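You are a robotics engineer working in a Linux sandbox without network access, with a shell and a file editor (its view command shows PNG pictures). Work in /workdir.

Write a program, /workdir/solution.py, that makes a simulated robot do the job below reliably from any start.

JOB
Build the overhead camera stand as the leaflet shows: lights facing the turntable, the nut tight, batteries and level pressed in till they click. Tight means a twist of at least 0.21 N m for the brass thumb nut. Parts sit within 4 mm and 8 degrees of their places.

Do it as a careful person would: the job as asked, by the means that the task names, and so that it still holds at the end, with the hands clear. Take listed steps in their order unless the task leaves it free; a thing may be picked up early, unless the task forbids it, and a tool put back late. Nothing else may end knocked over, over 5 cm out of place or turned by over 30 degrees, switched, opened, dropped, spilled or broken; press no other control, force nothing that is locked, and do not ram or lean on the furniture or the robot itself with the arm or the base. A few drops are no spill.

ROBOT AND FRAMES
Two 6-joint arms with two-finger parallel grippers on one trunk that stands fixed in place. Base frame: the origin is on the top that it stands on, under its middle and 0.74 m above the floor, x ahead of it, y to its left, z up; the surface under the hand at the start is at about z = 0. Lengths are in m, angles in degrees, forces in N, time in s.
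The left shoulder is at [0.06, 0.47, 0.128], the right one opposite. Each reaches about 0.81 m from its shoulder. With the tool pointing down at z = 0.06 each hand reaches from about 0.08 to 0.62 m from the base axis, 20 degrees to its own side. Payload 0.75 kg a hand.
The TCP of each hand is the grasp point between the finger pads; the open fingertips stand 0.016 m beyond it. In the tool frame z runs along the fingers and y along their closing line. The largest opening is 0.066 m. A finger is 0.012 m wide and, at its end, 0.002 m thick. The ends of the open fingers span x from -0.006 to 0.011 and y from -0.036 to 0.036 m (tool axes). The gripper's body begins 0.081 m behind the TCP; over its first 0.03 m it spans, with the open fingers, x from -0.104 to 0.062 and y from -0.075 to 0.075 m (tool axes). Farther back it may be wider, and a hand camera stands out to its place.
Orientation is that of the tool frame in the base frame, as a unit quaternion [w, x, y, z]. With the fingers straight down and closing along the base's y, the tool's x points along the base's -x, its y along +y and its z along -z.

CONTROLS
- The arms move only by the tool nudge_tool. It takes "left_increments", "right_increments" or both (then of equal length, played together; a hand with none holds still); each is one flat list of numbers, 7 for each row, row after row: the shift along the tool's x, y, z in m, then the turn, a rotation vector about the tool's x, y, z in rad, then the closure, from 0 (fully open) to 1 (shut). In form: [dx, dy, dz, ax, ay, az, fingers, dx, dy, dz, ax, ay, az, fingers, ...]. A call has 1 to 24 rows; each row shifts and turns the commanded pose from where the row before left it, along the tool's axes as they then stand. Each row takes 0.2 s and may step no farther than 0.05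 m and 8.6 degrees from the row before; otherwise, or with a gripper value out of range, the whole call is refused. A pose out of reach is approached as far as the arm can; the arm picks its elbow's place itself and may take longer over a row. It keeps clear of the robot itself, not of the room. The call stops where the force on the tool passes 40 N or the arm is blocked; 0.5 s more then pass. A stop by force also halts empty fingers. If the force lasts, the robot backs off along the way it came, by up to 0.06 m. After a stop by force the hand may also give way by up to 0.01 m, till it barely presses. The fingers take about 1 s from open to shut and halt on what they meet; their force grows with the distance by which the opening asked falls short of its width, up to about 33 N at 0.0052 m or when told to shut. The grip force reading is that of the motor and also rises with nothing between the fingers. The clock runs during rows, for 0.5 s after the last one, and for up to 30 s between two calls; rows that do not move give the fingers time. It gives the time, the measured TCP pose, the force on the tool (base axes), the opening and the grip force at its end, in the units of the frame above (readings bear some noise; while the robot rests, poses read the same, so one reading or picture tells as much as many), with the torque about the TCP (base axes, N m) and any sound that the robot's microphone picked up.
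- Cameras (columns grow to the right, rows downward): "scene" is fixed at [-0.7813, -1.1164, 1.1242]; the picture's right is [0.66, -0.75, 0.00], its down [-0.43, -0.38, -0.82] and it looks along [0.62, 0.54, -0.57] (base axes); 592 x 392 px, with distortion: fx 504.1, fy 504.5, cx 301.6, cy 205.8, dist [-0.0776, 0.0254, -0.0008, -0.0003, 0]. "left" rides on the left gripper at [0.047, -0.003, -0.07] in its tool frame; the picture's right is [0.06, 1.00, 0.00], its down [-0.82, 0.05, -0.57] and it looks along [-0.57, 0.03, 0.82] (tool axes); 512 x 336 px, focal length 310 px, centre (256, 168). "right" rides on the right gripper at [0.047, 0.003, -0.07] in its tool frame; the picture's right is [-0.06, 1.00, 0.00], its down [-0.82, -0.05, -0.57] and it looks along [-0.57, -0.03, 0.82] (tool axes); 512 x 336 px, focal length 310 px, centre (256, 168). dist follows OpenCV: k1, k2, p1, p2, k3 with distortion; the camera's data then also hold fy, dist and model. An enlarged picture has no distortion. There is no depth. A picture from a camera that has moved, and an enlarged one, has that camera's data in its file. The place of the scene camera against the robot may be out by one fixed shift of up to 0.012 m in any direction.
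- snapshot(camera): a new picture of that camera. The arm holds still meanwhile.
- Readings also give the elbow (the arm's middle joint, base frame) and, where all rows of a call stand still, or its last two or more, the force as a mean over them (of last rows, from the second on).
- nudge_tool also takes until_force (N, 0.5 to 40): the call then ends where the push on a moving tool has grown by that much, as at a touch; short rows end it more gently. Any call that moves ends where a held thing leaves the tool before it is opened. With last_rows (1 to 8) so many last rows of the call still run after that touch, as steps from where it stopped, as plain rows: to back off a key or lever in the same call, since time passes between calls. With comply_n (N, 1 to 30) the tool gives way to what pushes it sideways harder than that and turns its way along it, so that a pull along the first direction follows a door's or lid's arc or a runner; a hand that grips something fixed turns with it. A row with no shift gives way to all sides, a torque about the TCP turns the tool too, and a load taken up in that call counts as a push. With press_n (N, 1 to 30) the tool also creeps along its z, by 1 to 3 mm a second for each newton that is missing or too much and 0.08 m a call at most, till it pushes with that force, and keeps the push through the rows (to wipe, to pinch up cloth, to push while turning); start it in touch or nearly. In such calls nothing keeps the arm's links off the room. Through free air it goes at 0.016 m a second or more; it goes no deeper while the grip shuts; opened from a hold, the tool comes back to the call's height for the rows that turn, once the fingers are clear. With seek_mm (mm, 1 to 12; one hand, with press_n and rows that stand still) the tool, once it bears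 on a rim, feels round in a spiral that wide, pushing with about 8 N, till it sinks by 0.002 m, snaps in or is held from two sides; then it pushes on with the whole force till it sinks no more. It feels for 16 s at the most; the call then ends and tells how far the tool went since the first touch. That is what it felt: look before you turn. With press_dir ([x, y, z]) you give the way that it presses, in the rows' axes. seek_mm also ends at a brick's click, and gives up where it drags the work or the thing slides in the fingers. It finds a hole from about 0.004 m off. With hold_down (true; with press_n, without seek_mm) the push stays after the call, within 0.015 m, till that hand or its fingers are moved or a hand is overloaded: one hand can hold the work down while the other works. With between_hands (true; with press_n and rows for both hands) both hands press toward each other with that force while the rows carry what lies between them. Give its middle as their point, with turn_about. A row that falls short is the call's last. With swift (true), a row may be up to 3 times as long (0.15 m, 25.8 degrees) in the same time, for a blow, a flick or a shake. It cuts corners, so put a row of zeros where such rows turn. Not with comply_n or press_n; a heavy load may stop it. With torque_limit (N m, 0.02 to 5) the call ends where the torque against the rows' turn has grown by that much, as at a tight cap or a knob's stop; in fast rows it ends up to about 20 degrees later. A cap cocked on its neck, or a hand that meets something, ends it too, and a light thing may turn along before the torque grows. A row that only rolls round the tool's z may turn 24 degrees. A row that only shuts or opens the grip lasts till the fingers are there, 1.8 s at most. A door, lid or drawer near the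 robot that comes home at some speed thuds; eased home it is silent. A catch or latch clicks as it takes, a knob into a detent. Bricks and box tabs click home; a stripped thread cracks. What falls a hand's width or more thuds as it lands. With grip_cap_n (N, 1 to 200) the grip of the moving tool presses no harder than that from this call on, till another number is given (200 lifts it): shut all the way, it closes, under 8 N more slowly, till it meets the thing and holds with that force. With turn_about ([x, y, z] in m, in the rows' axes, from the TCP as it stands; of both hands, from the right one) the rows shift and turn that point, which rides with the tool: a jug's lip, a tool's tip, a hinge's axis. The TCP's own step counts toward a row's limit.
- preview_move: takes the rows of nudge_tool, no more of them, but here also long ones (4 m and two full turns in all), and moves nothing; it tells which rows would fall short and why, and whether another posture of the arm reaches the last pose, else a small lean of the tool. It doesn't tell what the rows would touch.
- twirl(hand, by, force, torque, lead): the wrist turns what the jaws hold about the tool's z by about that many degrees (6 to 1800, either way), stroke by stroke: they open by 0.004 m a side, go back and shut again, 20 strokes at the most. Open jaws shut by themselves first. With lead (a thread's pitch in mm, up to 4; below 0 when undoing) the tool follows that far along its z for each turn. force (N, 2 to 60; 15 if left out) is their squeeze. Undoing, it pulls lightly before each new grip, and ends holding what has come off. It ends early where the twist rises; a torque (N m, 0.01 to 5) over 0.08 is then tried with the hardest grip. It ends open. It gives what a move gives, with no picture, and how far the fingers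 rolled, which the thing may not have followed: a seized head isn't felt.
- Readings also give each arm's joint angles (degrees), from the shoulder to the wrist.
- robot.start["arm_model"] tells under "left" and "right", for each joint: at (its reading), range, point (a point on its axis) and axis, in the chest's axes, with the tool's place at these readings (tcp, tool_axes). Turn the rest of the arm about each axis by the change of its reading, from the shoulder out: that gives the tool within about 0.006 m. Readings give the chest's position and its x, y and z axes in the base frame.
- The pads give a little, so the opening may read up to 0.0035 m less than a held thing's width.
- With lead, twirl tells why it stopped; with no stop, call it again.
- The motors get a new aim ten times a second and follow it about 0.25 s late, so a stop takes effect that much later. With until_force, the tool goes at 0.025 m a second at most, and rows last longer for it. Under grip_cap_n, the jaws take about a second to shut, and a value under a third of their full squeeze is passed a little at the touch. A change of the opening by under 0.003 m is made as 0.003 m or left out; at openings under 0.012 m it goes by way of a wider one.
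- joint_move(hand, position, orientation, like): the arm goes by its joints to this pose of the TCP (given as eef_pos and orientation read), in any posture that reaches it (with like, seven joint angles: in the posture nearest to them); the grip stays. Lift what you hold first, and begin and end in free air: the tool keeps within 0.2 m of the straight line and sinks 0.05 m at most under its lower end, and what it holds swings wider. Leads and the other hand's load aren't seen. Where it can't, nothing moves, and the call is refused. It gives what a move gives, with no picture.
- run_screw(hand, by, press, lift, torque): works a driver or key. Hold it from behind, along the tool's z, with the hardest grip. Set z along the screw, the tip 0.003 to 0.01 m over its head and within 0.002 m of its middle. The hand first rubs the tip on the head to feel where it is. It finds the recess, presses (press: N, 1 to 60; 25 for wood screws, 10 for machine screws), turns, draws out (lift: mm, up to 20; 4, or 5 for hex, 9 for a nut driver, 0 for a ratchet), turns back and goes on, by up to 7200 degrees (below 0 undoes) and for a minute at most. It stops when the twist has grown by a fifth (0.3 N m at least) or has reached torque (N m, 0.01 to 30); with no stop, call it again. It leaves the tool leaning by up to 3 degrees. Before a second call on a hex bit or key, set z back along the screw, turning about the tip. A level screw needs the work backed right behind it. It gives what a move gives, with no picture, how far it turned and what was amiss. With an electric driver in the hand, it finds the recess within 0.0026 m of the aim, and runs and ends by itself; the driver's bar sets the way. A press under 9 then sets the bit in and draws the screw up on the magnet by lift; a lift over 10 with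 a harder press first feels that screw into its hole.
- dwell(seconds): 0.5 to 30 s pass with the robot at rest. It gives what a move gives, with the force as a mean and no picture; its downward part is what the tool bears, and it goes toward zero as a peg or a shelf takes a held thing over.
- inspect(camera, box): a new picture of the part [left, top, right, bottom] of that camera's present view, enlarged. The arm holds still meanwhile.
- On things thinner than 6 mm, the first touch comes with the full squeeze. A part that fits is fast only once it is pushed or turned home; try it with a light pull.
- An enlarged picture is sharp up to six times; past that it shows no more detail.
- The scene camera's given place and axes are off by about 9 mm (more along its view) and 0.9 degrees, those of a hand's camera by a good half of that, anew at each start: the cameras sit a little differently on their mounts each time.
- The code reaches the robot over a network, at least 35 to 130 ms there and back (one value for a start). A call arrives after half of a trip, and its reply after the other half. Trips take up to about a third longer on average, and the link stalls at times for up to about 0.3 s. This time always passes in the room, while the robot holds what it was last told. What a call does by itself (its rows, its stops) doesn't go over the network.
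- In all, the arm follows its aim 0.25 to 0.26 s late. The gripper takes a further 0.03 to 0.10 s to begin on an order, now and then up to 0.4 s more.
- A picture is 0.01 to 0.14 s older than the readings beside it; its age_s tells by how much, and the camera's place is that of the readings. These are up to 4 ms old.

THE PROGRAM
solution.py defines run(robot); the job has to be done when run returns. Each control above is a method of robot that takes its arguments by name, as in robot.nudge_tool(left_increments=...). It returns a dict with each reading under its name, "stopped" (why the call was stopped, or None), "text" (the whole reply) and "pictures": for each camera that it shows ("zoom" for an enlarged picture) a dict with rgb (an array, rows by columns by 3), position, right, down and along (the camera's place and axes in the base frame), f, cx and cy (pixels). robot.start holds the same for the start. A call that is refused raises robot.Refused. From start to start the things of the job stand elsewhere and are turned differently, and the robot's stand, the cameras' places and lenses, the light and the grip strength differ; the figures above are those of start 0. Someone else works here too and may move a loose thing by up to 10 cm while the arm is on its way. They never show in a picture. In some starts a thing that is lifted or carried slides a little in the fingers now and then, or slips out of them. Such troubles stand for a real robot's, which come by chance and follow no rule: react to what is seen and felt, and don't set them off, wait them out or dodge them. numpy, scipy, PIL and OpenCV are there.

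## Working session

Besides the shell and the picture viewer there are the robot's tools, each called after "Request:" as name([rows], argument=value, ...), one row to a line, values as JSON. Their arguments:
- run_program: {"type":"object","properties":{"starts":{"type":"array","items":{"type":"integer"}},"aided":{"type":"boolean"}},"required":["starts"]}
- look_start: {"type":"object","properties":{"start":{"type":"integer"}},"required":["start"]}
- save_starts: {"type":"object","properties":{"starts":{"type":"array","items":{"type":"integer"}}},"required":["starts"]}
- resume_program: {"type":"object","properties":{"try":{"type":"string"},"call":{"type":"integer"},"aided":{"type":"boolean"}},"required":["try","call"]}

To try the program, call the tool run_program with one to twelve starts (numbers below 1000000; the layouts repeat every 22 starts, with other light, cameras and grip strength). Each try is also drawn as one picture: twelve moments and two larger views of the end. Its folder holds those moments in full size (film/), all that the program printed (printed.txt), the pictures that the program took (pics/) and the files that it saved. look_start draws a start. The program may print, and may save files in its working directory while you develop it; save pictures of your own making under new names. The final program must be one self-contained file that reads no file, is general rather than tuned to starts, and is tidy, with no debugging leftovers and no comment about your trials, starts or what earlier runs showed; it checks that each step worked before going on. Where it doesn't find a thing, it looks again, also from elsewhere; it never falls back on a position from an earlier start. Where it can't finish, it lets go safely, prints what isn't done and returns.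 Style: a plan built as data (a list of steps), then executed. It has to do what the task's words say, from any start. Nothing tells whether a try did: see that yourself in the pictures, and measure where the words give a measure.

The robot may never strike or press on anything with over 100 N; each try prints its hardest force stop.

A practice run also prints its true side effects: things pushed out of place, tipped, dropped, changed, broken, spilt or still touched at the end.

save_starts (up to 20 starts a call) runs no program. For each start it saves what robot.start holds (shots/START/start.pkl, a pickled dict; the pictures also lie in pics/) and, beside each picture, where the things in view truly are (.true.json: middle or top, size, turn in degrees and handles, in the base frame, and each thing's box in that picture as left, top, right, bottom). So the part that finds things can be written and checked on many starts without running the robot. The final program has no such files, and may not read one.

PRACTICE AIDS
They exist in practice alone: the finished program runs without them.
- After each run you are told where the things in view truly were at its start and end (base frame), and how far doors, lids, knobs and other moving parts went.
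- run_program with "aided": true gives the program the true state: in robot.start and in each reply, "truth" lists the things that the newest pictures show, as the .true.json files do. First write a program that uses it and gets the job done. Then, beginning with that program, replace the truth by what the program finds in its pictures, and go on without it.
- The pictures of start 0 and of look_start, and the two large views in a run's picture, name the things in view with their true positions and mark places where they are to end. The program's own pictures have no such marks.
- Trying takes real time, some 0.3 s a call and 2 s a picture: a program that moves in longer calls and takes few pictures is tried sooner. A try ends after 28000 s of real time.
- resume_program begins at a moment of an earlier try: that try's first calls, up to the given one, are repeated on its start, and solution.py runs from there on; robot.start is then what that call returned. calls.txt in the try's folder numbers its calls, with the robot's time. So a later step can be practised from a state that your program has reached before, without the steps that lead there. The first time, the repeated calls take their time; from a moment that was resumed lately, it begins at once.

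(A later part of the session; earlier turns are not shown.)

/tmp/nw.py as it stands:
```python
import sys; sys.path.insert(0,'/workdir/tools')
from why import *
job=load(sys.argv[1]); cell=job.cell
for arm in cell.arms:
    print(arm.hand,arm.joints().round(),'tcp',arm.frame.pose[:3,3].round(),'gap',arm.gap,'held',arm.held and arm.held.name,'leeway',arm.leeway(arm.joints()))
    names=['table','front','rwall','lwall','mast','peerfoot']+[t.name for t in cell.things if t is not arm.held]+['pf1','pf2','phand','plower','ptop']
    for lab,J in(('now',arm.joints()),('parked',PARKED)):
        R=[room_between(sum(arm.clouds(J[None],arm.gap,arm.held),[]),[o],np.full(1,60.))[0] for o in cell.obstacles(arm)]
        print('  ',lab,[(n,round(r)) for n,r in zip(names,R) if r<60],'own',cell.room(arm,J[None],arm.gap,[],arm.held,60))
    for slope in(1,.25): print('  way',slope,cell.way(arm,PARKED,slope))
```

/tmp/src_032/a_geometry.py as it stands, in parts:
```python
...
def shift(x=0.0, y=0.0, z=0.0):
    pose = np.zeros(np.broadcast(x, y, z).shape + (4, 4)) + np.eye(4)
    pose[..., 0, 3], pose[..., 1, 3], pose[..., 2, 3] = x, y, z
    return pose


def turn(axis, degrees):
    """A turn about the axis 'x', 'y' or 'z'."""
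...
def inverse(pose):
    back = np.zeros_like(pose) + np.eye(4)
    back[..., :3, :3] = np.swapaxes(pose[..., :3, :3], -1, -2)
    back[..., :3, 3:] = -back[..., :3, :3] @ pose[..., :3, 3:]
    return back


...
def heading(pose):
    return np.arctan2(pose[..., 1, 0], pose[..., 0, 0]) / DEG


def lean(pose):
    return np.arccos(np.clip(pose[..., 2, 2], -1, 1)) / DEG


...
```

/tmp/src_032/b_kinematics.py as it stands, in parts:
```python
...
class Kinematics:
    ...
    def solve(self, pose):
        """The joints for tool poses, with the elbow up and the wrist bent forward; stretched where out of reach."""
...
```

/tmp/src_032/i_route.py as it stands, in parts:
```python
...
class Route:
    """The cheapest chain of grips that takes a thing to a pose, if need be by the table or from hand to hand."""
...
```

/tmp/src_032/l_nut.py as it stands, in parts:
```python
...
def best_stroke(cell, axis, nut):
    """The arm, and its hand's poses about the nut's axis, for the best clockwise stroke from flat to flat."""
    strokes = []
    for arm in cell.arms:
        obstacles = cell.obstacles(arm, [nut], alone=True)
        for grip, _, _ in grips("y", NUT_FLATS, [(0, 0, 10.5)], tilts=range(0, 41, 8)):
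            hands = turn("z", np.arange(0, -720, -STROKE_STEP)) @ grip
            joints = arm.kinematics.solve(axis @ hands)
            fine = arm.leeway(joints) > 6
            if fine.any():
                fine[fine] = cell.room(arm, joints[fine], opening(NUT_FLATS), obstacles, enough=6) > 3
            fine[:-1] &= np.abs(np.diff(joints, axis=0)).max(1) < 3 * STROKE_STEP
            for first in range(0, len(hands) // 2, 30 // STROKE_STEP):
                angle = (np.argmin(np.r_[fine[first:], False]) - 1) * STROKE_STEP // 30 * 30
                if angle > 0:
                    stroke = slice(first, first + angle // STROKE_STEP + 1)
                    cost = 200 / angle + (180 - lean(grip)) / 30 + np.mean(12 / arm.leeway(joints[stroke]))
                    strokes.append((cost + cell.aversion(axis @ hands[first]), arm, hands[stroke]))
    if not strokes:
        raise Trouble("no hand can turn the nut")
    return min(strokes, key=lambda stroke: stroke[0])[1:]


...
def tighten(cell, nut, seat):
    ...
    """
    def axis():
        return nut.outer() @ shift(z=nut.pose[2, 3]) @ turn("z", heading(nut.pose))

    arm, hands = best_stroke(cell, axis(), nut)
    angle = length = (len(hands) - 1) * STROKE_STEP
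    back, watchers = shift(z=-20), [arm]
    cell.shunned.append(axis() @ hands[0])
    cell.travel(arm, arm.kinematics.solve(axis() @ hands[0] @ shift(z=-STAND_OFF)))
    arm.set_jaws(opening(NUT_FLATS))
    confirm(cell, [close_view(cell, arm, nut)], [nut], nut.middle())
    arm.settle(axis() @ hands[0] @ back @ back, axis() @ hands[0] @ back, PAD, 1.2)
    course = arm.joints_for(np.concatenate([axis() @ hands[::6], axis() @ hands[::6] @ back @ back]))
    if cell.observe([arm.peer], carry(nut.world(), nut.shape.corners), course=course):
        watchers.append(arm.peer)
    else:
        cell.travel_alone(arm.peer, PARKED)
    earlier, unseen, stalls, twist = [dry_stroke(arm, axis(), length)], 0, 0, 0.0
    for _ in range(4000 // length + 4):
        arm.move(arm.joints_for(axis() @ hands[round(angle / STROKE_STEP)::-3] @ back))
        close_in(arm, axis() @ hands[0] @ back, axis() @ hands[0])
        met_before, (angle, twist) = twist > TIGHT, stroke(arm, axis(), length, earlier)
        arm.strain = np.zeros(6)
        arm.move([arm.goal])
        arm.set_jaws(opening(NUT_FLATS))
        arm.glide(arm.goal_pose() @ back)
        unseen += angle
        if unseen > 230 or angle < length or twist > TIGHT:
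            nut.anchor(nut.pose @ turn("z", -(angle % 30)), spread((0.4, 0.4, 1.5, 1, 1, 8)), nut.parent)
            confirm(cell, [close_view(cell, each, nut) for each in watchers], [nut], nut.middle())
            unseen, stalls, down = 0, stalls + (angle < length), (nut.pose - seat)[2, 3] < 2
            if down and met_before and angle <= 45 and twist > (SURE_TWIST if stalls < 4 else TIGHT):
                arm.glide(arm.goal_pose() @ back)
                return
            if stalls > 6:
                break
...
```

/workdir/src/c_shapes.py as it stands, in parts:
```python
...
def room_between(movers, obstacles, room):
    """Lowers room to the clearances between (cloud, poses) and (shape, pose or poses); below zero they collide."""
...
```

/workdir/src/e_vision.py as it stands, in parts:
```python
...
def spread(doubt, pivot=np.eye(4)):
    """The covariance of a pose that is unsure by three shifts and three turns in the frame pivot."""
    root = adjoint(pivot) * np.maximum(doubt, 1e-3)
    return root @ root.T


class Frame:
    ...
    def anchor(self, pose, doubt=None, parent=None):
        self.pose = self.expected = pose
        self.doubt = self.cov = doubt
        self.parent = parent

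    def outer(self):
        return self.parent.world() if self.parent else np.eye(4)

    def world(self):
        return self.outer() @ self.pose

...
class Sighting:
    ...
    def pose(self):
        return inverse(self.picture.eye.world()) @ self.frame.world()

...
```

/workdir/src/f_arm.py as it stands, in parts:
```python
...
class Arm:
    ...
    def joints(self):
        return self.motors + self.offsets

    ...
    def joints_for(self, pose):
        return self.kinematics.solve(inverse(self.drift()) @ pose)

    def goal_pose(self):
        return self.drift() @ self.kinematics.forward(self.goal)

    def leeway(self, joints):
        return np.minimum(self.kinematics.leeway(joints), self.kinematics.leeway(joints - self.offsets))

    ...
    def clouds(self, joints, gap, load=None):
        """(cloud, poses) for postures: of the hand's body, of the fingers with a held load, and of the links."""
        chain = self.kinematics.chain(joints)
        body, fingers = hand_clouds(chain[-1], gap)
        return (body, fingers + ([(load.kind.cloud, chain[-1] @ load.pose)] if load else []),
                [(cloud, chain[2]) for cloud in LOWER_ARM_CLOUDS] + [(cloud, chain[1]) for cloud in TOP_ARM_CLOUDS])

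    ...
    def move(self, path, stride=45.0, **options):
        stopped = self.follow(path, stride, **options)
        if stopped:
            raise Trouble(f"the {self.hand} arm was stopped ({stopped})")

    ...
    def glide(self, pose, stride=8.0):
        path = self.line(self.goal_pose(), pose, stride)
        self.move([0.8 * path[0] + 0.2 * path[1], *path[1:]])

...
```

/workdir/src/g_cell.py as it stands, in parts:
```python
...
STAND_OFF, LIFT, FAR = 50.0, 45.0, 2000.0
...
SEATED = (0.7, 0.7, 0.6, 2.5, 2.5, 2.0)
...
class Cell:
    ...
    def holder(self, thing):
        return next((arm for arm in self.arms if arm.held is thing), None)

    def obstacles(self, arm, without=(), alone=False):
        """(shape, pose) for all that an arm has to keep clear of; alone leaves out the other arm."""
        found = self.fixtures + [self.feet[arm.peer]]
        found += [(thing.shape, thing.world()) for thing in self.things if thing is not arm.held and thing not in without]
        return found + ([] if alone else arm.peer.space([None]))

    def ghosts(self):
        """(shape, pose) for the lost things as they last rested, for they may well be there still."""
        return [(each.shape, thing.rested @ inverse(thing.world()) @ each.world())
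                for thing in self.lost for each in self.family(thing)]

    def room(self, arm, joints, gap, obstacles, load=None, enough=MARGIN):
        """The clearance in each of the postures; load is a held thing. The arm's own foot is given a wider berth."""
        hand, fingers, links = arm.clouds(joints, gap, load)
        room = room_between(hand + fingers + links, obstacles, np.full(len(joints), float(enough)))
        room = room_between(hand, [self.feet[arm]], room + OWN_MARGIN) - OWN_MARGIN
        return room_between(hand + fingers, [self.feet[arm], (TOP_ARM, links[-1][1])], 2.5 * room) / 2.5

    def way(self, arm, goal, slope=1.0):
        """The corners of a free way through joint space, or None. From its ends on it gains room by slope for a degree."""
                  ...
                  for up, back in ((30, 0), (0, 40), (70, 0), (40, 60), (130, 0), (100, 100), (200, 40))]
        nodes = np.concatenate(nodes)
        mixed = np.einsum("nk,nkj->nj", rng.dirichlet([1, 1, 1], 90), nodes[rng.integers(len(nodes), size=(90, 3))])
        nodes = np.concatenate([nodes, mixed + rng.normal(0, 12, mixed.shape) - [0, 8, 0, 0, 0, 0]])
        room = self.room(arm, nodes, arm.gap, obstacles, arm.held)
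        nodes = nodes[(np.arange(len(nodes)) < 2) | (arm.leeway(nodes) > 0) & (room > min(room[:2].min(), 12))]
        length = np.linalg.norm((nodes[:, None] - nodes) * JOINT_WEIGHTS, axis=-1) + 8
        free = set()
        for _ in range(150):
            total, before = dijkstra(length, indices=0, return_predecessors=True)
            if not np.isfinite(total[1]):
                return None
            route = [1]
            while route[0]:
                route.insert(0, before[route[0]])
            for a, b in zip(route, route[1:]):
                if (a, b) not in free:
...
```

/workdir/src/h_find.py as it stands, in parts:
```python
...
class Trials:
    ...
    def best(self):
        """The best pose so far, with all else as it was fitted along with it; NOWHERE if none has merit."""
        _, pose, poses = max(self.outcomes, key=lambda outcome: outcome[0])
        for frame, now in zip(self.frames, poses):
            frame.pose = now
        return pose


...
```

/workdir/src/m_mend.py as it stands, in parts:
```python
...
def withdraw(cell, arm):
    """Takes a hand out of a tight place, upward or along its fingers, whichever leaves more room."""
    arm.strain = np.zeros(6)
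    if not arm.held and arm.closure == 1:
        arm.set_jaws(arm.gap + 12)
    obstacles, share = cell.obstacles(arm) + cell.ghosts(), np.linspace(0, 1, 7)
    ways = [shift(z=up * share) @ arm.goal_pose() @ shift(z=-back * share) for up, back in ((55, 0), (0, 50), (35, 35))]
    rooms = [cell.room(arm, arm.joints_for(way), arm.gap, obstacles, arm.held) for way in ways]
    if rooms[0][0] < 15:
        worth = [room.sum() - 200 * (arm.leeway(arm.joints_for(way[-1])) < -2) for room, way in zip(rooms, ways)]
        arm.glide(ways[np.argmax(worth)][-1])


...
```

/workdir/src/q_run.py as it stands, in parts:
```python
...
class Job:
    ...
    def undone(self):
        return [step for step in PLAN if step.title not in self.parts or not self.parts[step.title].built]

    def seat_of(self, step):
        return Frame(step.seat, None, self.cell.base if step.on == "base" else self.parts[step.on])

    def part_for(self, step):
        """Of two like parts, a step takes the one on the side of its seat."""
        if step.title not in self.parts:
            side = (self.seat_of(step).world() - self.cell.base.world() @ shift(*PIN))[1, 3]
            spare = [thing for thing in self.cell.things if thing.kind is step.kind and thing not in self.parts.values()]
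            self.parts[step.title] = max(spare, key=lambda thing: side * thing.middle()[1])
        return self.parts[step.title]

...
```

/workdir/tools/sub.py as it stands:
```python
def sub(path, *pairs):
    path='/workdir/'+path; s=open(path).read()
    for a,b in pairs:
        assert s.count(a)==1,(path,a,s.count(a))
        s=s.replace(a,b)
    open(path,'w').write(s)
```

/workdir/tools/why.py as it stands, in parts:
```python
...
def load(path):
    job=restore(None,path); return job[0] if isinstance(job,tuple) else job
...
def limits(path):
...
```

```bash
cd /workdir; export OMP_NUM_THREADS=1; cat > /tmp/ns.py <<'E'
import sys; sys.path.insert(0,'/workdir/tools')
from why import *
import core
for p in sys.argv[1:]:
    job=load(p); cell=job.cell; nut=job.parts['nut']
    axis=nut.outer() @ shift(z=nut.pose[2, 3]) @ turn("z", heading(nut.pose))
    cell.shunned=[]
    arm,hands=core.best_stroke(cell,axis,nut)
    print(p,arm.hand,len(hands),'now',arm.joints().round(),arm.goal.round(),arm.kinematics.limits.tolist())
    for b in(0,20,40,50):
        J=arm.kinematics.solve(axis@hands[::6]@shift(z=-b)); print(b,'leeway',arm.leeway(J).round(),'first',J[0].round(),'last',J[-1].round())
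    for a in cell.arms: print(a.hand,a.joints().round(),a.goal.round(),a.leeway(a.goal))
E
python3 /tmp/ns.py runs/033_start88/cp_mend_951.pkl runs/033_start99/cp_mend_939.pkl; ls runs/033_start94/cp_mend*; grep -n TROUBLE -B6 runs/033_start94/log.txt | cut -c1-260
```

```text
runs/033_start88/cp_mend_951.pkl right 61 now [  53.   39.   29.   -0.  111. -161.] [  53.   39.   29.   -1.  112. -161.] [[-175.0, 175.0], [-104.0, 70.0], [2.0, 178.0], [-175.0, 175.0], [-105.0, 126.0], [-175.0, 175.0]]
0 leeway [10.  9.  9.  8.  8.  7.  7.  8.  8.  9. 10.] first [  53.   34.   41.   -0.  104. -160.] last [ 52.  35.  41.  -0. 104. 139.]
20 leeway [6. 5. 4. 3. 2. 2. 2. 3. 4. 5. 5.] first [  53.   37.   33.   -0.  110. -160.] last [ 52.  37.  32.  -0. 110. 139.]
40 leeway [-3. -5. -5. -5. -5. -5. -5. -5. -5. -5. -5.] first [  53.   44.   16.   -0.  120. -160.] last [ 52.  46.  11.  -0. 122. 139.]
50 leeway [-5. -5. -5. -5. -5. -5. -5. -5. -5. -5. -5.] first [  53.   45.   11.   -0.  123. -161.] last [ 52.  45.  11.  -0. 123. 139.]
left [  5. -31.  98.   0.  82.  -1.] [  6. -30. 100.   0.  80.   0.] 23.0
right [  53.   39.   29.   -0.  111. -161.] [  53.   39.   29.   -1.  112. -161.] 3.3376300059676236
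runs/033_start99/cp_mend_939.pkl left 37 now [ 68.  42.  31. -27. 110.  90.] [ 68.  41.  30. -27. 110.  90.] [[-175.0, 175.0], [-104.0, 70.0], [2.0, 178.0], [-175.0, 175.0], [-105.0, 126.0], [-175.0, 175.0]]
0 leeway [ 7. 11. 14. 15. 14. 11.  6.] first [ 61.  38.  36. -10. 106.  89.] last [ 55.  39.  34.   7. 107. -92.]
20 leeway [ 1.  8. 11. 12. 11.  7. -0.] first [ 61.  42.  25. -10. 113.  88.] last [ 55.  43.  22.   7. 115. -91.]
40 leeway [-5.  4.  8. 10.  8.  3. -5.] first [ 61.  47.  11. -11. 121.  87.] last [ 54.  47.  11.   8. 122. -90.]
50 leeway [-5.  0.  6.  8.  6. -2. -5.] first [ 61.  46.  11. -11. 122.  87.] last [ 54.  46.  11.   8. 122. -90.]
left [ 68.  42.  31. -27. 110.  90.] [ 68.  41.  30. -27. 110.  90.] 3.801784558033683
right [  7. -31.  99.  -0.  81.   0.] [  6. -30. 100.   0.  80.   0.] 21.591560161432987
runs/033_start94/cp_mend_649.pkl
runs/033_start94/cp_mend_927.pkl
370-  TRUE turn -0,-0,0/0 wcard -2,4,-0/6 bcard 2,2,-0/6 lpost -1,-0,0/2 rpost -0,-0,0/0 lligh -5,-0,0/6 rligh -0,0,0/0 ldiff -6,-0,3/8 rdiff -0,-0,1/0
371-== checkpoint right_battery_647 call 647 t 1222.2
372-## right battery real 2176 cpu 212 mem 230
373-  take light battery left to table tilt 45 pad [ 0.  2. 11.] call 647
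374-   see 62 0.3s battery 0.43/527 d[5.0, -0.1, 1.8, -0.0, 2.2, -0.2] eyes [[4.2, -4.5, 2.1, 0.0, 0.3, 0.2]]
375-   see 63 0.2s battery 0.43/527 d[0.0, 0.0, 0.0, 0.0, 0.0, -0.0] eyes [[4.2, -4.5, 2.1, 0.0, 0.3, 0.3]]
376:  TROUBLE the light battery is not where it was < work carry_out put_in bring take confirm
--
545-   enter call 917 off [ 0.6  0.3  9.3  0.7  0.4 -0.9] F [3.7, 5.1, 1.0] gap 26.3
546-   lower call 918 off [ 0.3 -0.1  6.7  0.3  0.5  0.1] F [3.3, 7.1, 7.5] gap 26.3
547-   see 97 3.5s column 0.81/578 d[-0.0, 0.2, -0.3, 0.3, 0.1, -0.1] arm 0.88/3745 d[-0.3, 0.3, -0.1, 0.5, 0.1, 0.1] nut 0.84/1126 d[0.2, -0.2, 0.2, -0.2, 0.1, -1.0] base 0.94/1286 d[-0.1, 0.2, -0.0, -0.0, -0.0, 0.1] eyes [[0.3, 0.4, -0.8, 0.1, -0.0, -0.1], [
548-   look call 925 off [ 0.2 -0.2  6.8 -0.2  0.1 -1. ] F [-2.3, -3.4, -2.1] gap 38.3
549-   release call 925 off [ 0.2 -0.2  6.8 -0.2  0.1 -1. ] F [-2.3, -3.4, -2.1] gap 38.3
550-   ! 927 nudge_tool None right hand out of reach, approached as far as the arm can: row 11 (row 11: the arm is stretched; short by 0.004 m and 7.0 degrees)|right joints allow a turn about the tool's z of: [260.0, -90.0]
551:  TROUBLE the right arm was stopped (out of reach) < work carry_out tighten travel travel_alone move
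```

```bash
cd /workdir; export OMP_NUM_THREADS=1; grep -n TROUBLE runs/033_start{88,92,93,96}/log.txt | cut -c1-160 | grep -v withdraw; ls runs/033_start{92,93,96}/cp_mend*; python3 /tmp/nw.py runs/033_start88/cp_mend_795.pkl; cat tools/plansim.py | head -60
```

```text
runs/033_start88/log.txt:463:  TROUBLE no free way for the left arm < work carry_out put_in bring set_down travel travel_alone
runs/033_start88/log.txt:467:  TROUBLE no free way for the left arm < work carry_out put_in bring set_down travel travel_alone
runs/033_start88/log.txt:471:  TROUBLE no free way for the left arm < work carry_out put_in bring set_down travel travel_alone
runs/033_start88/log.txt:561:  TROUBLE the right arm can't reach there < work carry_out tighten settle run_in line
runs/033_start88/log.txt:692:  TROUBLE the small camera is not where it was < work inspect examine confirm
runs/033_start92/log.txt:459:  TROUBLE no free way for the left arm < work carry_out put_in bring set_down travel travel_alone
runs/033_start92/log.txt:463:  TROUBLE no free way for the left arm < work carry_out put_in bring set_down travel travel_alone
runs/033_start92/log.txt:467:  TROUBLE no free way for the left arm < work carry_out put_in bring set_down travel travel_alone
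runs/033_start93/log.txt:105:  TROUBLE no free way for the left arm < work carry_out put_in bring take travel travel_alone
runs/033_start96/log.txt:690:  TROUBLE the bubble level doesn't go in < work carry_out put_in enter
runs/033_start96/log.txt:694:  TROUBLE no way to take the bubble level to its place < work carry_out put_in bring best chain
runs/033_start96/log.txt:789:  TROUBLE the bubble level doesn't go in < work carry_out put_in enter
runs/033_start92/cp_mend_760.pkl
runs/033_start92/cp_mend_761.pkl
runs/033_start92/cp_mend_762.pkl
runs/033_start93/cp_mend_219.pkl
runs/033_start96/cp_mend_1418.pkl
runs/033_start96/cp_mend_1419.pkl
runs/033_start96/cp_mend_1576.pkl
left [46. 23. 89. -0. 67. 50.] tcp [373. 146.  67.] gap 29.1 held camera arm leeway 26.031158841640973
   now [('table', 46), ('stand base', 34), ('daylight diffuser', 59), ('white bounce card', 59), ('panel light', 29), ('light battery', 36)] own [60.]
   parked [] own [60.]
  way 1 [[  6. -30. 100.   0.  80.   0.]]
  way 0.25 [[  6. -30. 100.   0.  80.   0.]]
right [  7. -31. 101.  -1.  80.   0.] tcp [ 335. -442.  347.] gap 66.10000000000001 held None leeway 22.803565608048885
   now [] own [60.]
   parked [] own [60.]
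  way 1 [[  6. -30. 100.   0.  80.   0.]]
  way 0.25 [[  6. -30. 100.   0.  80.   0.]]
"""plansim.py FROM TO: routes for all steps of saved layouts, with moved and dropped parts"""
import sys,time; sys.path.insert(0,'/workdir/tools')
from why import *
import truthcell
def make(k):
    runs=[r for r in sorted(glob.glob('/workdir/runs/0*_start*')) if int(r.split('start')[-1])%22==k and os.path.exists(r+'/stock.pkl.gz') and glob.glob(r+'/cp_*')]
    job=load(min(glob.glob(runs[-1]+'/cp_*'),key=lambda p:int(p.split('_')[-1][:-4]))); job.parts={}
    return job
def scatter(cell,th,rng,sigma,rests,gap):
    others=cell.obstacles(cell.arms[0],cell.family(th),alone=True)[1:]+[cell.feet[cell.arms[0]]]
    for _ in range(300):
        at=th.middle()[:2]+np.clip(rng.normal(0,sigma,2),-100,100); P=shift(*at)@turn('z',rng.uniform(0,360))@rests[rng.integers(len(rests))]
        if at[0]>-40 and abs(at[1])<660 and min(room_between([(Cloud(th.shape.edges.point[::3],0),P[None])],others,np.array([50.]))[0],min(room_between([(Cloud(s.edges.point[::3],0),p[None])],[(th.shape,P)],np.array([50.]))[0] for s,p in others[3:]))>gap: return P
if __name__=='__main__':
  tally=Counter(); ims=[]; labels=[]
  for k in range(int(sys.argv[1]),int(sys.argv[2])):
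    try: job=make(k)
    except Exception as e: print(k,'no layout',repr(e)); continue
    cell=job.cell; rng=np.random.default_rng(k)
    for step in PLAN:
        try: th=job.part_for(step)
        except ValueError: print(k,'no part',step.title); break
        seat=job.seat_of(step); kind=th.kind; was=(th.pose,th.doubt,th.parent); W=th.world()
        rests=distinct(kind,[kind.resting(r) for r in FACES_DOWN],lean_between)
        rests=[r for r in rests if carry(r,kind.shape.middle)[2]<1.3*np.sort(kind.shape.high-kind.shape.low)[1]/2+1 and (kind.shape.high-kind.shape.low).min()*1.6>2*carry(r,kind.shape.middle)[2]]
        for what in ['own']+['moved']*(th.parent is None)+['drop']*2:
            th.anchor(*was); th.twins=kind.twins if what=='drop' or lean(W)>45 else kind.twins[lean(kind.twins)<90]
            P=W if what=='own' else scatter(cell,th,rng,60,[shift(*-th.middle()[:2])@W] if what=='moved' else rests,12 if what=='moved' else 0.5)
            if P is None: continue
            th.lie_at(P); tally[what]+=1
            try: Route(cell,th,seat.world(),step.mouth+30,False).best()
            except Stuck as e:
                t=time.time(); nf=np.isfinite(e.route.first_costs()).sum(); job.cell.robot=None; truthcell.P(open('/tmp/stuck_%d_%s.pkl'%(k,step.title.replace(' ','_')),'wb')).dump(job); ch=list(shoves(cell,e.route)); res='NO SHOVE'; at=th.middle().round(); im=topview(cell,th)
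                if ch:
                    c=min(ch,key=lambda c:c[0]); th.lie_at(shift(*c[4]*c[3])@th.world())
                    try: Route(cell,th,seat.world(),step.mouth+30,False).best(); res='shove %.0f'%np.linalg.norm(c[4])
                    except Stuck: res='STILL STUCK'
                tally[what+' '+res.split()[0]]+=1; print(k,step.title,what,at,'lean %.0f'%lean(P),'first',nf,res,'%.0fs'%(time.time()-t),flush=True)
                if res[0]!='s': ims.append(im); labels.append('%d %s %s'%(k,step.title,what))
        th.anchor(step.seat,spread(SEATED),seat.parent); th.built=True
  print(tally)
  if ims: sheet(ims[:12],'stuck%s.png'%sys.argv[1],3,labels,0.7)
```

```bash
cd /workdir; export OMP_NUM_THREADS=1; cat > /tmp/nw2.py <<'E'
import sys; sys.path.insert(0,'/workdir/tools')
from why import *
for p in sys.argv[1:]:
    job=load(p); cell=job.cell; step=[s for s in job.undone() if s.title in job.parts][-1]; th=job.part_for(step); seat=job.seat_of(step).world()
    held=cell.holder(th)
    if not held: cell.shunned=cell.shunned[:-1]
    m=Route(cell,th,seat,step.mouth+30,bool(held)).best(); arm=m.arm
    H=shift(z=40)@m.pose@inverse(th.pose) if held else th.world()@m.grip@shift(z=-STAND_OFF)
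    J=arm.kinematics.solve(H); print(p,step.title,arm.hand,m.to,'pose',m.pose[:3,3].round(),lean(m.pose).round(),'J',J.round(),'leeway',arm.leeway(J),'now',arm.joints().round(),'gap',arm.gap)
    names=['table','front','rwall','lwall','mast','peerfoot']+[t.name for t in cell.things if t is not arm.held]+['pf1','pf2','phand','plower','ptop']
    for lab,j in(('goal',J),('now',arm.joints())):
        R=[room_between(sum(arm.clouds(j[None],arm.gap,arm.held),[]),[o],np.full(1,60.))[0] for o in cell.obstacles(arm)]
        print('  ',lab,[(n,round(r)) for n,r in zip(names,R) if r<60],'own',cell.room(arm,j[None],arm.gap,[],arm.held,60))
    for slope in(1,.25): print('  way',slope,cell.way(arm,J,slope))
E
python3 /tmp/nw2.py runs/033_start88/cp_mend_795.pkl runs/033_start92/cp_mend_760.pkl runs/033_start93/cp_mend_219.pkl
```

```text
runs/033_start88/cp_mend_795.pkl arm left table pose [205. 160.   0.] 0.0 J [ 75.  10. 110.  -0.  59. -60.] leeway 22.013022925078147 now [46. 23. 89. -0. 67. 50.] gap 29.1
   goal [('table', 37), ('mast', 33), ('stand base', 24), ('daylight diffuser', 22), ('light post', 50), ('panel light', 9), ('light battery', 19)] own [60.]
   now [('table', 46), ('stand base', 34), ('daylight diffuser', 59), ('white bounce card', 59), ('panel light', 29), ('light battery', 36)] own [60.]
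  way 1 None
  way 0.25 None
runs/033_start92/cp_mend_760.pkl arm left table pose [-72. 165.   0.] 0.0 J [125.  13. 113. -25.  74. -44.] leeway 25.479249694737945 now [ 12.  14. 110.   2.  86.   3.] gap 29.2
   goal [('table', 37), ('mast', 55)] own [60.]
   now [('table', 44), ('stand base', 49), ('daylight diffuser', 38), ('white bounce card', 57), ('panel light', 26), ('light battery', 37)] own [27.67]
  way 1 None
  way 0.25 None
runs/033_start93/cp_mend_219.pkl left post left seat pose [351. -91.  12.] 0.0 J [-25.  -7. 124.  30.  74.  64.] leeway 25.537240033676838 now [ 116.   -8.  121.  -55.   75. -148.] gap 66.0
   goal [('camera column', 14), ('light post', 40)] own [52.85]
   now [] own [56.48]
  way 1 None
  way 0.25 None
```

```bash
cd /workdir; export OMP_NUM_THREADS=1; cat >> /tmp/nw2.py <<'E'
    import core
    calls=[]; _room=cell.room
    def room(arm,joints,*a,**k):
        r=_room(arm,joints,*a,**k); calls.append((joints,r)); return r
    cell.room=room; t=time.time(); cell.way(arm,J,.25); print('  edges',len(calls)-1,'nodes free',(calls[0][1]>12).sum(),len(calls[0][1]),'%.1fs'%(time.time()-t))
    print('  special nodes',calls[0][1][:24].round())
    s=[(np.abs(j[0]-arm.joints()).max()<.01,np.abs(j[-1]-J).max()<.01,r.min().round(),np.argmin(r),len(r)) for j,r in calls[1:]]
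    print('  from start',sorted([(x[2],x[3]) for x in s if x[0]])[-6:],sum(x[0] for x in s),'to goal',sorted([(x[2],x[4]-x[3]) for x in s if x[1]])[-6:],sum(x[1] for x in s))
E
python3 /tmp/nw2.py runs/033_start88/cp_mend_795.pkl runs/033_start92/cp_mend_760.pkl runs/033_start93/cp_mend_219.pkl | sed 's/np.float64//g;s/np.int64//g' | grep -v -e '  way' -e '   goal' -e '   now'
```

```text
runs/033_start88/cp_mend_795.pkl arm left table pose [205. 160.   0.] 0.0 J [ 75.  10. 110.  -0.  59. -60.] leeway 22.013022925078147 now [46. 23. 89. -0. 67. 50.] gap 29.1
  edges 169 nodes free 99 114 1.2s
  special nodes [22.  9. -5. 22. 22. 22. -3. 22. 22. 22. 22. 22. 22. 22. 22. 22. 22. 22. 22. 22. 22. 22. 22. 22.]
  from start [((22.0), (0)), ((22.0), (0)), ((22.0), (0)), ((22.0), (0)), ((22.0), (0)), ((22.0), (8))] 44 to goal [((-7.0), (9)), ((-7.0), (11)), ((-6.0), (16)), ((1.0), (16)), ((2.0), (4)), ((2.0), (14))] 20
runs/033_start92/cp_mend_760.pkl arm left table pose [-72. 165.   0.] 0.0 J [125.  13. 113. -25.  74. -44.] leeway 25.479249694737945 now [ 12.  14. 110.   2.  86.   3.] gap 29.2
  edges 162 nodes free 93 114 1.7s
  special nodes [22. 22. 22. 22. 22. 22.  5. 22. 22. 22. 22. 22. 22. 22. 22. 22. 22. 22. 22. 22. 22. 22. 22. 22.]
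  from start [((22.0), (0)), ((22.0), (0)), ((22.0), (0)), ((22.0), (0)), ((22.0), (0)), ((22.0), (0))] 51 to goal [((-13.0), (17)), ((-13.0), (40)), ((-12.0), (46)), ((-2.0), (16)), ((-2.0), (40)), ((17.0), (14))] 13
runs/033_start93/cp_mend_219.pkl left post left seat pose [351. -91.  12.] 0.0 J [-25.  -7. 124.  30.  74.  64.] leeway 25.537240033676838 now [ 116.   -8.  121.  -55.   75. -148.] gap 66.0
  edges 216 nodes free 113 115 1.4s
  special nodes [22. 14. 22. 22. 22. 22. 22. 22. 22. 22. 22. 22. 14. 22. 22. 22. 14. 22. 22. 22. 22. 22. 22. 22.]
  from start [((22.0), (0)), ((22.0), (0)), ((22.0), (0)), ((22.0), (0)), ((22.0), (0)), ((22.0), (0))] 73 to goal [((1.0), (4)), ((1.0), (4)), ((1.0), (6)), ((6.0), (5)), ((9.0), (4)), ((10.0), (8))] 67
```

```bash
cd /workdir; export OMP_NUM_THREADS=1; cp -r src /tmp/src_033; cat > /tmp/e1.py <<'E'
import sys; sys.path.insert(0,'/workdir/tools')
from sub import sub
sub('src/g_cell.py',("for _ in range(150):","for _ in range(900):"))
E
python3 /tmp/e1.py; python3 /tmp/nw2.py runs/033_start88/cp_mend_795.pkl runs/033_start92/cp_mend_760.pkl runs/033_start93/cp_mend_219.pkl | sed 's/np.float64//g;s/np.int64//g' | grep -v -e '   goal' -e '   now' -e special -e 'from start'
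```

```text
runs/033_start88/cp_mend_795.pkl arm left table pose [205. 160.   0.] 0.0 J [ 75.  10. 110.  -0.  59. -60.] leeway 22.013022925078147 now [46. 23. 89. -0. 67. 50.] gap 29.1
  way 1 [[ 40.7    7.71  84.71   1.51  81.7    9.18]
 [ 74.83   2.5   94.45  -0.05  83.08 -60.16]
 [ 74.83  10.37 110.4   -0.05  59.26 -60.14]]
  way 0.25 [[ 40.7    7.71  84.71   1.51  81.7    9.18]
 [ 74.83   2.5   94.45  -0.05  83.08 -60.16]
 [ 74.83  10.37 110.4   -0.05  59.26 -60.14]]
  edges 194 nodes free 99 114 1.1s
runs/033_start92/cp_mend_760.pkl arm left table pose [-72. 165.   0.] 0.0 J [125.  13. 113. -25.  74. -44.] leeway 25.479249694737945 now [ 12.  14. 110.   2.  86.   3.] gap 29.2
  way 1 [[ 20.51 -20.82 109.71  -7.66 114.58  -1.45]
 [ 96.96   3.77 116.71 -20.05  84.25 -31.88]
 [124.52  13.41 112.74 -25.37  73.56 -43.92]]
  way 0.25 [[ 20.51 -20.82 109.71  -7.66 114.58  -1.45]
 [ 96.96   3.77 116.71 -20.05  84.25 -31.88]
 [124.52  13.41 112.74 -25.37  73.56 -43.92]]
  edges 214 nodes free 93 114 1.8s
runs/033_start93/cp_mend_219.pkl left post left seat pose [351. -91.  12.] 0.0 J [-25.  -7. 124.  30.  74.  64.] leeway 25.537240033676838 now [ 116.   -8.  121.  -55.   75. -148.] gap 66.0
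  way 1 [[  6.63 -23.34 101.64 -11.96  87.98  22.73]
 [-26.05  -5.8  113.31  10.87  88.92  69.21]
 [-25.18  -6.54 124.16  30.33  73.7   63.75]]
  way 0.25 [[-15.05 -29.34 103.72   5.5   72.46  81.58]
 [-25.18  -6.54 124.16  30.33  73.7   63.75]]
  edges 239 nodes free 113 115 1.0s
```

```bash
cd /workdir; export OMP_NUM_THREADS=1; cat > /tmp/e2.py <<'E'
import sys; sys.path.insert(0,'/workdir/tools')
from sub import sub
sub('src/g_cell.py',("for _ in range(900):","for _ in range(500):"))
sub('src/l_nut.py',
("""            fine = arm.leeway(joints) > 6
""","""            leeway = np.array([arm.leeway(arm.kinematics.solve(axis @ hands @ shift(z=-back))) for back in (0, 20, 40)])
            fine = (leeway[0] > 6) & (leeway[1] > 4)
"""),
("""                if angle > 0:
""","""                if angle > 0 and leeway[2, first] > 2:
"""),
("np.mean(12 / arm.leeway(joints[stroke]))","np.mean(12 / leeway[1, stroke])"),
("arm.kinematics.solve(axis() @ hands[0] @ shift(z=-STAND_OFF))","arm.kinematics.solve(axis() @ hands[0] @ back @ back)"),
("""                arm.glide(arm.goal_pose() @ back)
                return
""","""                return withdraw(cell, arm)
"""))
sub('src/m_mend.py',
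("""    obstacles, share = cell.obstacles(arm) + cell.ghosts(), np.linspace(0, 1, 7)
    ways = [shift(z=up * share) @ arm.goal_pose() @ shift(z=-back * share) for up, back in ((55, 0), (0, 50), (35, 35))]
    rooms = [cell.room(arm, arm.joints_for(way), arm.gap, obstacles, arm.held) for way in ways]
    if rooms[0][0] < 15:
        worth = [room.sum() - 200 * (arm.leeway(arm.joints_for(way[-1])) < -2) for room, way in zip(rooms, ways)]
        arm.glide(ways[np.argmax(worth)][-1])
""","""    obstacles, share, paths = cell.obstacles(arm) + cell.ghosts(), np.linspace(0, 1, 8), []
    for up, back in ((55, 0), (0, 50), (35, 35)):
        path = arm.joints_for(shift(z=up * share) @ arm.goal_pose() @ shift(z=-back * share))
        leeway = np.minimum.accumulate(arm.leeway(path))
        paths.append(path[leeway > min(leeway[0], 0) - 1])
    rooms = [cell.room(arm, path, arm.gap, obstacles, arm.held) for path in paths]
    if rooms[0][0] < 15:
        arm.move(paths[np.argmax([np.sum(room + 5) for room in rooms])])
"""))
E
python3 /tmp/e2.py; cat > /tmp/ns.py <<'E'
import sys; sys.path.insert(0,'/workdir/tools')
from why import *
import core
for p in sys.argv[1:]:
    job=load(p); cell=job.cell; nut=job.part_for(PLAN[13]); nut.anchor(PLAN[13].seat@shift(z=6.5),spread(SEATED),job.parts['column'])
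    axis=nut.outer() @ shift(z=nut.pose[2, 3]) @ turn("z", heading(nut.pose))
    cell.shunned=[]
    try: arm,hands=core.best_stroke(cell,axis,nut)
    except Trouble as e: print(p,e); continue
    print(p[5:18],axis[:3,3].round(),arm.hand,(len(hands)-1)*5,'tilt %.0f'%(180-lean(hands[0])),[arm.leeway(arm.kinematics.solve(axis@hands[::6]@shift(z=-b))).round()[[0,len(hands)//12,-1]].tolist() for b in(0,20,40)])
E
python3 /tmp/ns.py runs/033_start*/cp_nut_*.pkl
```

```text
033_start88/c [374. -63. 193.] right 150 tilt 16 [[14.0, 22.0, 12.0], [12.0, 21.0, 8.0], [8.0, 19.0, 4.0]]
033_start89/c [ 279. -186.  192.] right 300 tilt 0 [[19.0, 19.0, 19.0], [17.0, 17.0, 17.0], [15.0, 15.0, 15.0]]
033_start90/c [344. -16. 192.] right 120 tilt 16 [[12.0, 19.0, 12.0], [9.0, 17.0, 9.0], [6.0, 16.0, 6.0]]
033_start91/c [242.  17. 192.] left 300 tilt 0 [[12.0, 12.0, 12.0], [10.0, 9.0, 10.0], [7.0, 6.0, 7.0]]
033_start92/c [387. 182. 193.] left 330 tilt 0 [[10.0, 17.0, 8.0], [10.0, 15.0, 8.0], [10.0, 13.0, 8.0]]
033_start93/c [258.  40. 191.] left 300 tilt 0 [[14.0, 14.0, 14.0], [12.0, 11.0, 12.0], [10.0, 9.0, 10.0]]
033_start94/c [382. -17. 191.] right 120 tilt 32 [[11.0, 20.0, 17.0], [9.0, 21.0, 17.0], [7.0, 22.0, 15.0]]
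033_start94/c [382. -17. 191.] right 120 tilt 32 [[11.0, 20.0, 18.0], [9.0, 21.0, 17.0], [7.0, 22.0, 16.0]]
033_start96/c [375.  84. 192.] left 300 tilt 0 [[13.0, 12.0, 13.0], [11.0, 9.0, 11.0], [7.0, 5.0, 7.0]]
033_start98/c [424. -37. 192.] right 120 tilt 40 [[12.0, 14.0, 20.0], [10.0, 15.0, 19.0], [8.0, 16.0, 19.0]]
033_start99/c [345.  32. 191.] left 120 tilt 16 [[16.0, 21.0, 14.0], [14.0, 20.0, 12.0], [11.0, 19.0, 9.0]]
```

```bash
cd /workdir; sed -n '/## level/,$p' runs/033_start96/log.txt | grep -v -e '      run' -e settle | sed 's/ eyes.*//' | cut -c1-230 | head -70
```

```text
## level real 4341 cpu 338 mem 247
  take bubble level right to seat tilt 30 pad [ 0.  0. 11.] call 1298
   see 110 0.4s level 0.86/545 d[-0.6, -0.8, -0.0, -0.1, 0.1, -0.0] base 0.90/457 d[-0.1, -0.1, 0.0, 0.0, 0.0, 0.0]
   see 111 0.8s level 0.89/280 d[-0.2, -0.8, 0.0, -0.0, -0.0, 0.0] base 0.84/478 d[-0.2, -0.3, -0.0, -0.0, 0.0, 0.1]
  took gap 16.400000000000002
   see 112 4.8s arm 0.92/3058 d[0.1, -0.2, -0.2, 0.4, 0.4, -1.0] level 0.85/752 d[-1.1, 0.3, 4.1, 1.2, -1.3, -0.0] base 0.95/614 d[0.2, 0.6, -0.0, 0.0, -0.0, -0.2] camera 0.84/2213 d[-0.2, -0.3, -0.2, -0.4, -0.0, -0.2] column 0.86
   look call 1324 off [-1.3  1.7 19.2  1.1 -1.5 -0. ] F [4.1, 9.2, 2.1] gap 16.4
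   see 113 5.2s arm 0.91/2859 d[-0.1, 0.1, -0.1, 0.1, -0.1, -0.8] level 0.89/759 d[0.1, -0.2, 0.2, -0.6, -0.4, 0.0] base 0.94/618 d[0.1, -0.2, 0.0, -0.0, 0.0, 0.1] camera 0.90/2199 d[0.1, -0.2, -0.1, -0.2, 0.0, 0.2] column 0.87/46
   look call 1334 off [-0.2 -0.5 11.3 -0.5 -0.3 -0.2] F [5.2, 9.3, 1.9] gap 16.4
   line_up call 1336 off [-0.4  0.3  8.7 -0.1  0.1  0.1] F [5.4, 10.9, 3.3] gap 16.4
   wiggle call 1339 off [ 2.9 -2.   5.2 -0.4 -0.8  0.3] F [-4.8, -7.8, -1.3] gap 16.4
   see 114 5.6s arm 0.92/2806 d[-0.1, 0.0, 0.0, -0.3, 0.0, -0.0] level 0.89/792 d[0.1, -0.1, 0.3, -0.4, -0.8, -0.0] base 0.95/762 d[-0.0, 0.2, -0.0, -0.0, 0.0, 0.0] camera 0.86/2028 d[-0.3, 0.2, 0.1, 0.2, 0.2, -0.1] column 0.88/48
   look call 1343 off [ 3.4 -2.   5.7 -0.5 -1.5  0.4] F [-3.8, -6.6, -0.3] gap 16.4
   see 115 4.8s arm 0.93/2721 d[0.0, 0.2, -0.0, 0.1, -0.0, 2.8] level 0.90/793 d[-0.1, 0.1, -0.3, 0.6, 0.6, -0.0] base 0.95/601 d[0.1, -0.0, 0.0, -0.0, -0.0, 0.1] camera 0.89/2371 d[0.1, -0.0, -0.0, -0.1, -0.2, 0.2] column 0.77/50
   look call 1350 off [-0.2 -0.5 12.5  0.3  0.6  0.2] F [5.3, 9.5, 2.9] gap 16.4
   line_up call 1352 off [-0.3 -0.4  9.2  0.2 -0.1 -0. ] F [6.8, 10.6, 3.8] gap 16.4
   wiggle call 1355 off [ 1.2 -2.4  5.6 -0.5 -0.5  0.1] F [-5.4, -8.9, -1.7] gap 16.4
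   see 116 5.2s arm 0.91/2634 d[0.0, -0.0, 0.1, -0.0, 0.1, 0.1] level 0.90/791 d[0.2, -0.0, 0.4, -0.2, -1.1, -0.0] base 0.95/670 d[-0.1, 0.2, -0.0, -0.0, 0.0, -0.1] camera 0.80/2098 d[-0.1, 0.4, 0.2, 0.4, 0.0, -0.1] column 0.74/51
   look call 1359 off [ 1.8 -2.4  5.7 -0.6 -1.5  0.2] F [-4.3, -7.1, -0.3] gap 16.4
   see 117 5.3s arm 0.92/2759 d[0.1, 0.1, -0.1, -0.0, -0.0, -0.1] level 0.88/806 d[-0.4, 0.1, -0.7, 0.4, 1.6, -0.0] base 0.94/617 d[0.1, -0.3, 0.0, 0.0, -0.0, 0.1] camera 0.84/2390 d[-0.1, -0.4, -0.2, -0.4, -0.0, 0.1] column 0.78/
   look call 1366 off [-1.1 -1.1 12.7  0.4  1.4 -0.5] F [5.1, 9.7, 3.0] gap 16.4
   line_up call 1368 off [-0.   0.3  9.5  0.   0.1 -0.1] F [5.4, 10.1, 3.1] gap 16.4
   wiggle call 1371 off [ 2.5 -1.9  5.1 -0.4 -0.6  0.3] F [-4.4, -7.6, -0.7] gap 16.4
   see 118 4.8s arm 0.92/2571 d[0.0, -0.1, 0.1, 0.1, -0.1, -0.1] level 0.88/799 d[0.2, -0.1, 0.7, -0.4, -1.3, 0.0] base 0.96/714 d[0.1, 0.4, -0.0, -0.0, 0.0, -0.2] camera 0.81/2064 d[-0.1, 0.4, 0.2, 0.4, 0.0, -0.1] column 0.78/529
   look call 1375 off [ 3.5 -1.9  5.7 -1.  -1.8  0.3] F [-3.8, -6.8, -0.6] gap 16.4
   see 119 5.6s arm 0.91/2754 d[-0.1, -0.0, 0.1, -0.2, 0.3, -0.2] level 0.90/815 d[-0.5, -0.0, -0.5, -0.0, 1.9, 0.0] base 0.95/630 d[-0.4, -0.5, 0.0, 0.0, -0.0, 0.3] camera 0.83/2437 d[-0.0, -0.2, -0.3, -0.1, -0.1, 0.2] column 0.7
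   look call 1382 off [-0.8  0.3 12.  -0.   1.5  0.1] F [4.8, 9.4, 2.6] gap 16.4
   line_up call 1390 off [-0.  -0.1 10.1 -0.   0.1 -0.1] F [6.1, 10.2, 3.1] gap 16.4
   wiggle call 1393 off [ 2.1 -3.3  5.  -0.5 -0.6  0. ] F [-1.2, -4.6, -0.1] gap 16.4
   see 120 5.3s arm 0.91/2670 d[0.1, 0.2, -0.1, 0.2, -0.4, 0.2] level 0.88/812 d[0.8, 0.1, 0.6, 0.0, -3.4, -0.0] base 0.95/869 d[0.5, 0.4, -0.0, -0.0, 0.0, -0.4] camera 0.84/2148 d[-0.1, 0.1, 0.3, -0.3, 0.2, -0.1] column 0.77/548 
   look call 1397 off [ 4.2 -3.2  5.7 -0.6 -3.5  0.3] F [-4.5, -7.2, -1.6] gap 16.4
   see 121 5.0s arm 0.93/2855 d[0.0, 0.1, 0.1, -0.1, 0.1, 0.0] level 0.85/821 d[-0.7, -0.5, -1.1, -1.4, 2.3, 0.0] base 0.97/678 d[-0.1, -0.2, 0.0, 0.0, -0.0, 0.2] camera 0.84/2522 d[0.2, -0.1, 0.0, -0.1, -0.0, 0.1] column 0.79/500
   look call 1406 off [ 0.2  1.  13.5 -1.2  2.4  0.3] F [3.3, 6.9, 1.9] gap 16.4
   line_up call 1410 off [ 0.  -0.1  9.3 -0.2  0.2 -0.2] F [7.2, 9.6, 3.7] gap 16.4
   wiggle call 1413 off [ 4.7 -1.5  5.4 -0.4 -0.5  0.4] F [-5.8, -8.1, -1.5] gap 16.4
   see 122 4.8s arm 0.91/2576 d[-0.0, -0.4, -0.1, 0.2, 0.1, -0.2] level 0.88/794 d[0.4, 0.3, 1.1, 0.7, -1.5, -0.0] base 0.95/724 d[-0.2, 0.1, -0.0, -0.0, -0.0, -0.2] camera 0.83/2068 d[-0.2, 0.1, -0.2, 0.2, -0.1, 0.0] column 0.74/
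   look call 1417 off [ 5.2 -1.3  5.6  0.2 -2.2  0.5] F [-4.6, -6.8, -2.1] gap 16.4
  TROUBLE the bubble level doesn't go in < work carry_out put_in enter
== checkpoint mend_1418 call 1418 t 2428.8
== checkpoint level_1419 call 1419 t 2430.0
## level real 4943 cpu 399 mem 249
  TROUBLE no way to take the bubble level to its place < work carry_out put_in bring best chain
== checkpoint mend_1419 call 1419 t 2430.0
  find bubble level [ 359. -107.   10.] call 1425
   see 123 1.2s base 0.72/1096 d[-0.5, -0.1, 0.0, 0.0, 0.0, 0.1] post 0.84/67 d[0.0, 0.2, -0.1, -0.5, -0.6, 0.1] light 0.86/768 d[0.1, 0.2, -0.1, 0.9, -1.4, -0.3] battery 0.98/125 d[-0.0, -0.2, 0.0, 0.1, 0.7, 0.4]
   locate 1 bubble level [ 359. -107.   10.] True
   see 124 1.3s base 0.70/1965 d[0.6, 0.1, -0.0, -0.0, 0.0, -0.0] leaflet 0.98/327 d[-0.7, 2.1, -0.5, 0.2, 0.2, 0.6] post 0.84/127 d[0.0, 0.1, -0.2, 1.8, -1.2, 1.5] turntable 1.00/51 d[-0.1, 0.2, -0.0, -0.2, 0.0, 0.0]
   locate 2 bubble level [365. -99.   8.] True
  FOUND [364. -98.   8.] lean 0 true [-0.4 -1.7  0. ] tilt 0 yaw -22.0 call 1439
== checkpoint level_1439 call 1439 t 2486.3
## level real 5041 cpu 434 mem 374
  take bubble level right to seat tilt 45 pad [ 0.  0. 12.] call 1439
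   see 125 0.5s level 0.86/526 d[3.0, 2.4, 0.3, 0.1, -0.1, -0.0] base 0.64/928 d[0.2, -0.2, -0.1, -0.0, 0.0, -0.1]
   see 126 0.7s level 0.71/253 d[0.3, 0.4, 0.2, 0.0, -0.1, -0.0] base 0.72/553 d[-0.3, -0.2, 0.1, -0.0, 0.0, 0.0]
  took gap 16.400000000000002
   see 127 4.3s arm 0.92/3780 d[-0.7, 0.2, -0.3, 0.1, 0.0, 0.1] level 0.76/642 d[-5.3, 0.0, 2.7, -0.9, -1.0, 0.0] base 0.99/148 d[0.3, 0.3, 0.1, 0.0, -0.0, -0.1] camera 0.85/1845 d[-0.1, -0.0, -0.2, -0.3, -0.2, -0.4] column 0.68/6
   look call 1462 off [-6.   1.3 14.5 -0.7 -0.7 -0.1] F [-0.2, 0.1, 2.0] gap 16.4
   see 128 4.2s arm 0.90/3381 d[0.3, -0.1, -0.0, 0.0, 0.1, 0.4] level 0.74/673 d[0.2, 0.0, -0.2, 0.1, 0.9, 0.0] base 0.89/102 d[0.2, -0.2, 0.0, -0.0, 0.0, 0.2] camera 0.86/1853 d[0.0, 0.1, 0.1, 0.0, -0.2, -0.3] column 0.83/645 d[0
   look call 1468 off [ 0.1 -0.1 10.6  0.   1.1  0.2] F [-0.3, 0.9, 1.8] gap 16.4
   line_up call 1476 off [-0.3  0.2 10.  -0.1 -0.2 -0. ] F [0.2, 1.4, 2.0] gap 16.4
   wiggle call 1479 off [ 1.  -0.1  5.3 -0.3 -0.2  0.2] F [-4.9, -7.1, -0.7] gap 16.4
   see 129 4.4s arm 0.91/3365 d[0.1, 0.1, 0.2, -0.3, -0.3, -0.3] level 0.84/708 d[-0.5, -0.0, -0.0, -0.1, 0.5, 0.0] base 0.99/221 d[-0.2, -0.2, 0.0, -0.0, -0.0, -0.2] camera 0.76/1849 d[-0.1, 0.3, 0.4, 0.4, 0.6, 0.0] column 0.82/6
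   look call 1483 off [-0.3 -0.5  5.3 -0.4 -0.1 -0.1] F [-3.9, -5.2, 0.0] gap 16.4
   see 130 4.3s arm 0.90/3524 d[-0.1, 0.1, -0.0, 0.2, 0.4, 0.0] level 0.78/698 d[0.6, -0.1, 0.1, -0.2, -1.7, 0.0] base 0.95/188 d[-0.4, 0.2, 0.0, -0.0, 0.0, -0.1] camera 0.72/1996 d[0.0, 0.1, -0.2, 0.3, -0.3, 0.2] column 0.79/621 
   look call 1494 off [ 0.8 -0.5 11.8 -0.2 -1.6 -0.3] F [0.3, 0.5, 1.3] gap 16.4
   line_up call 1504 off [-0.3  0.2  7.2 -0.1  0.1 -0. ] F [4.3, 7.0, 1.6] gap 16.4
   wiggle call 1507 off [ 1.8  1.1  5.3  0.1 -0.5  0.3] F [-3.2, -4.8, 1.6] gap 16.4
   see 131 4.4s arm 0.91/3288 d[-0.0, -0.2, 0.0, -0.2, -0.2, -0.1] level 0.86/716 d[-0.6, 0.1, -0.2, 0.6, 2.2, 0.0] base 0.98/216 d[0.4, -0.0, -0.0, 0.0, -0.0, 0.1] camera 0.75/1867 d[-0.0, -0.1, 0.2, -0.3, 0.2, -0.0] column 0.75/
   look call 1511 off [-0.3  1.8  5.   0.8  0.9  0.7] F [-2.7, -4.7, 1.9] gap 16.4
   see 132 4.4s arm 0.89/3482 d[-0.2, -0.0, -0.1, 0.2, 0.2, 0.4] level 0.78/699 d[0.0, -0.0, 0.2, -0.3, -0.8, -0.0] base 0.93/187 d[-0.2, 0.0, 0.0, -0.0, 0.0, -0.1] camera 0.76/1989 d[0.2, 0.1, -0.2, 0.0, -0.5, -0.1] column 0.81/6
```

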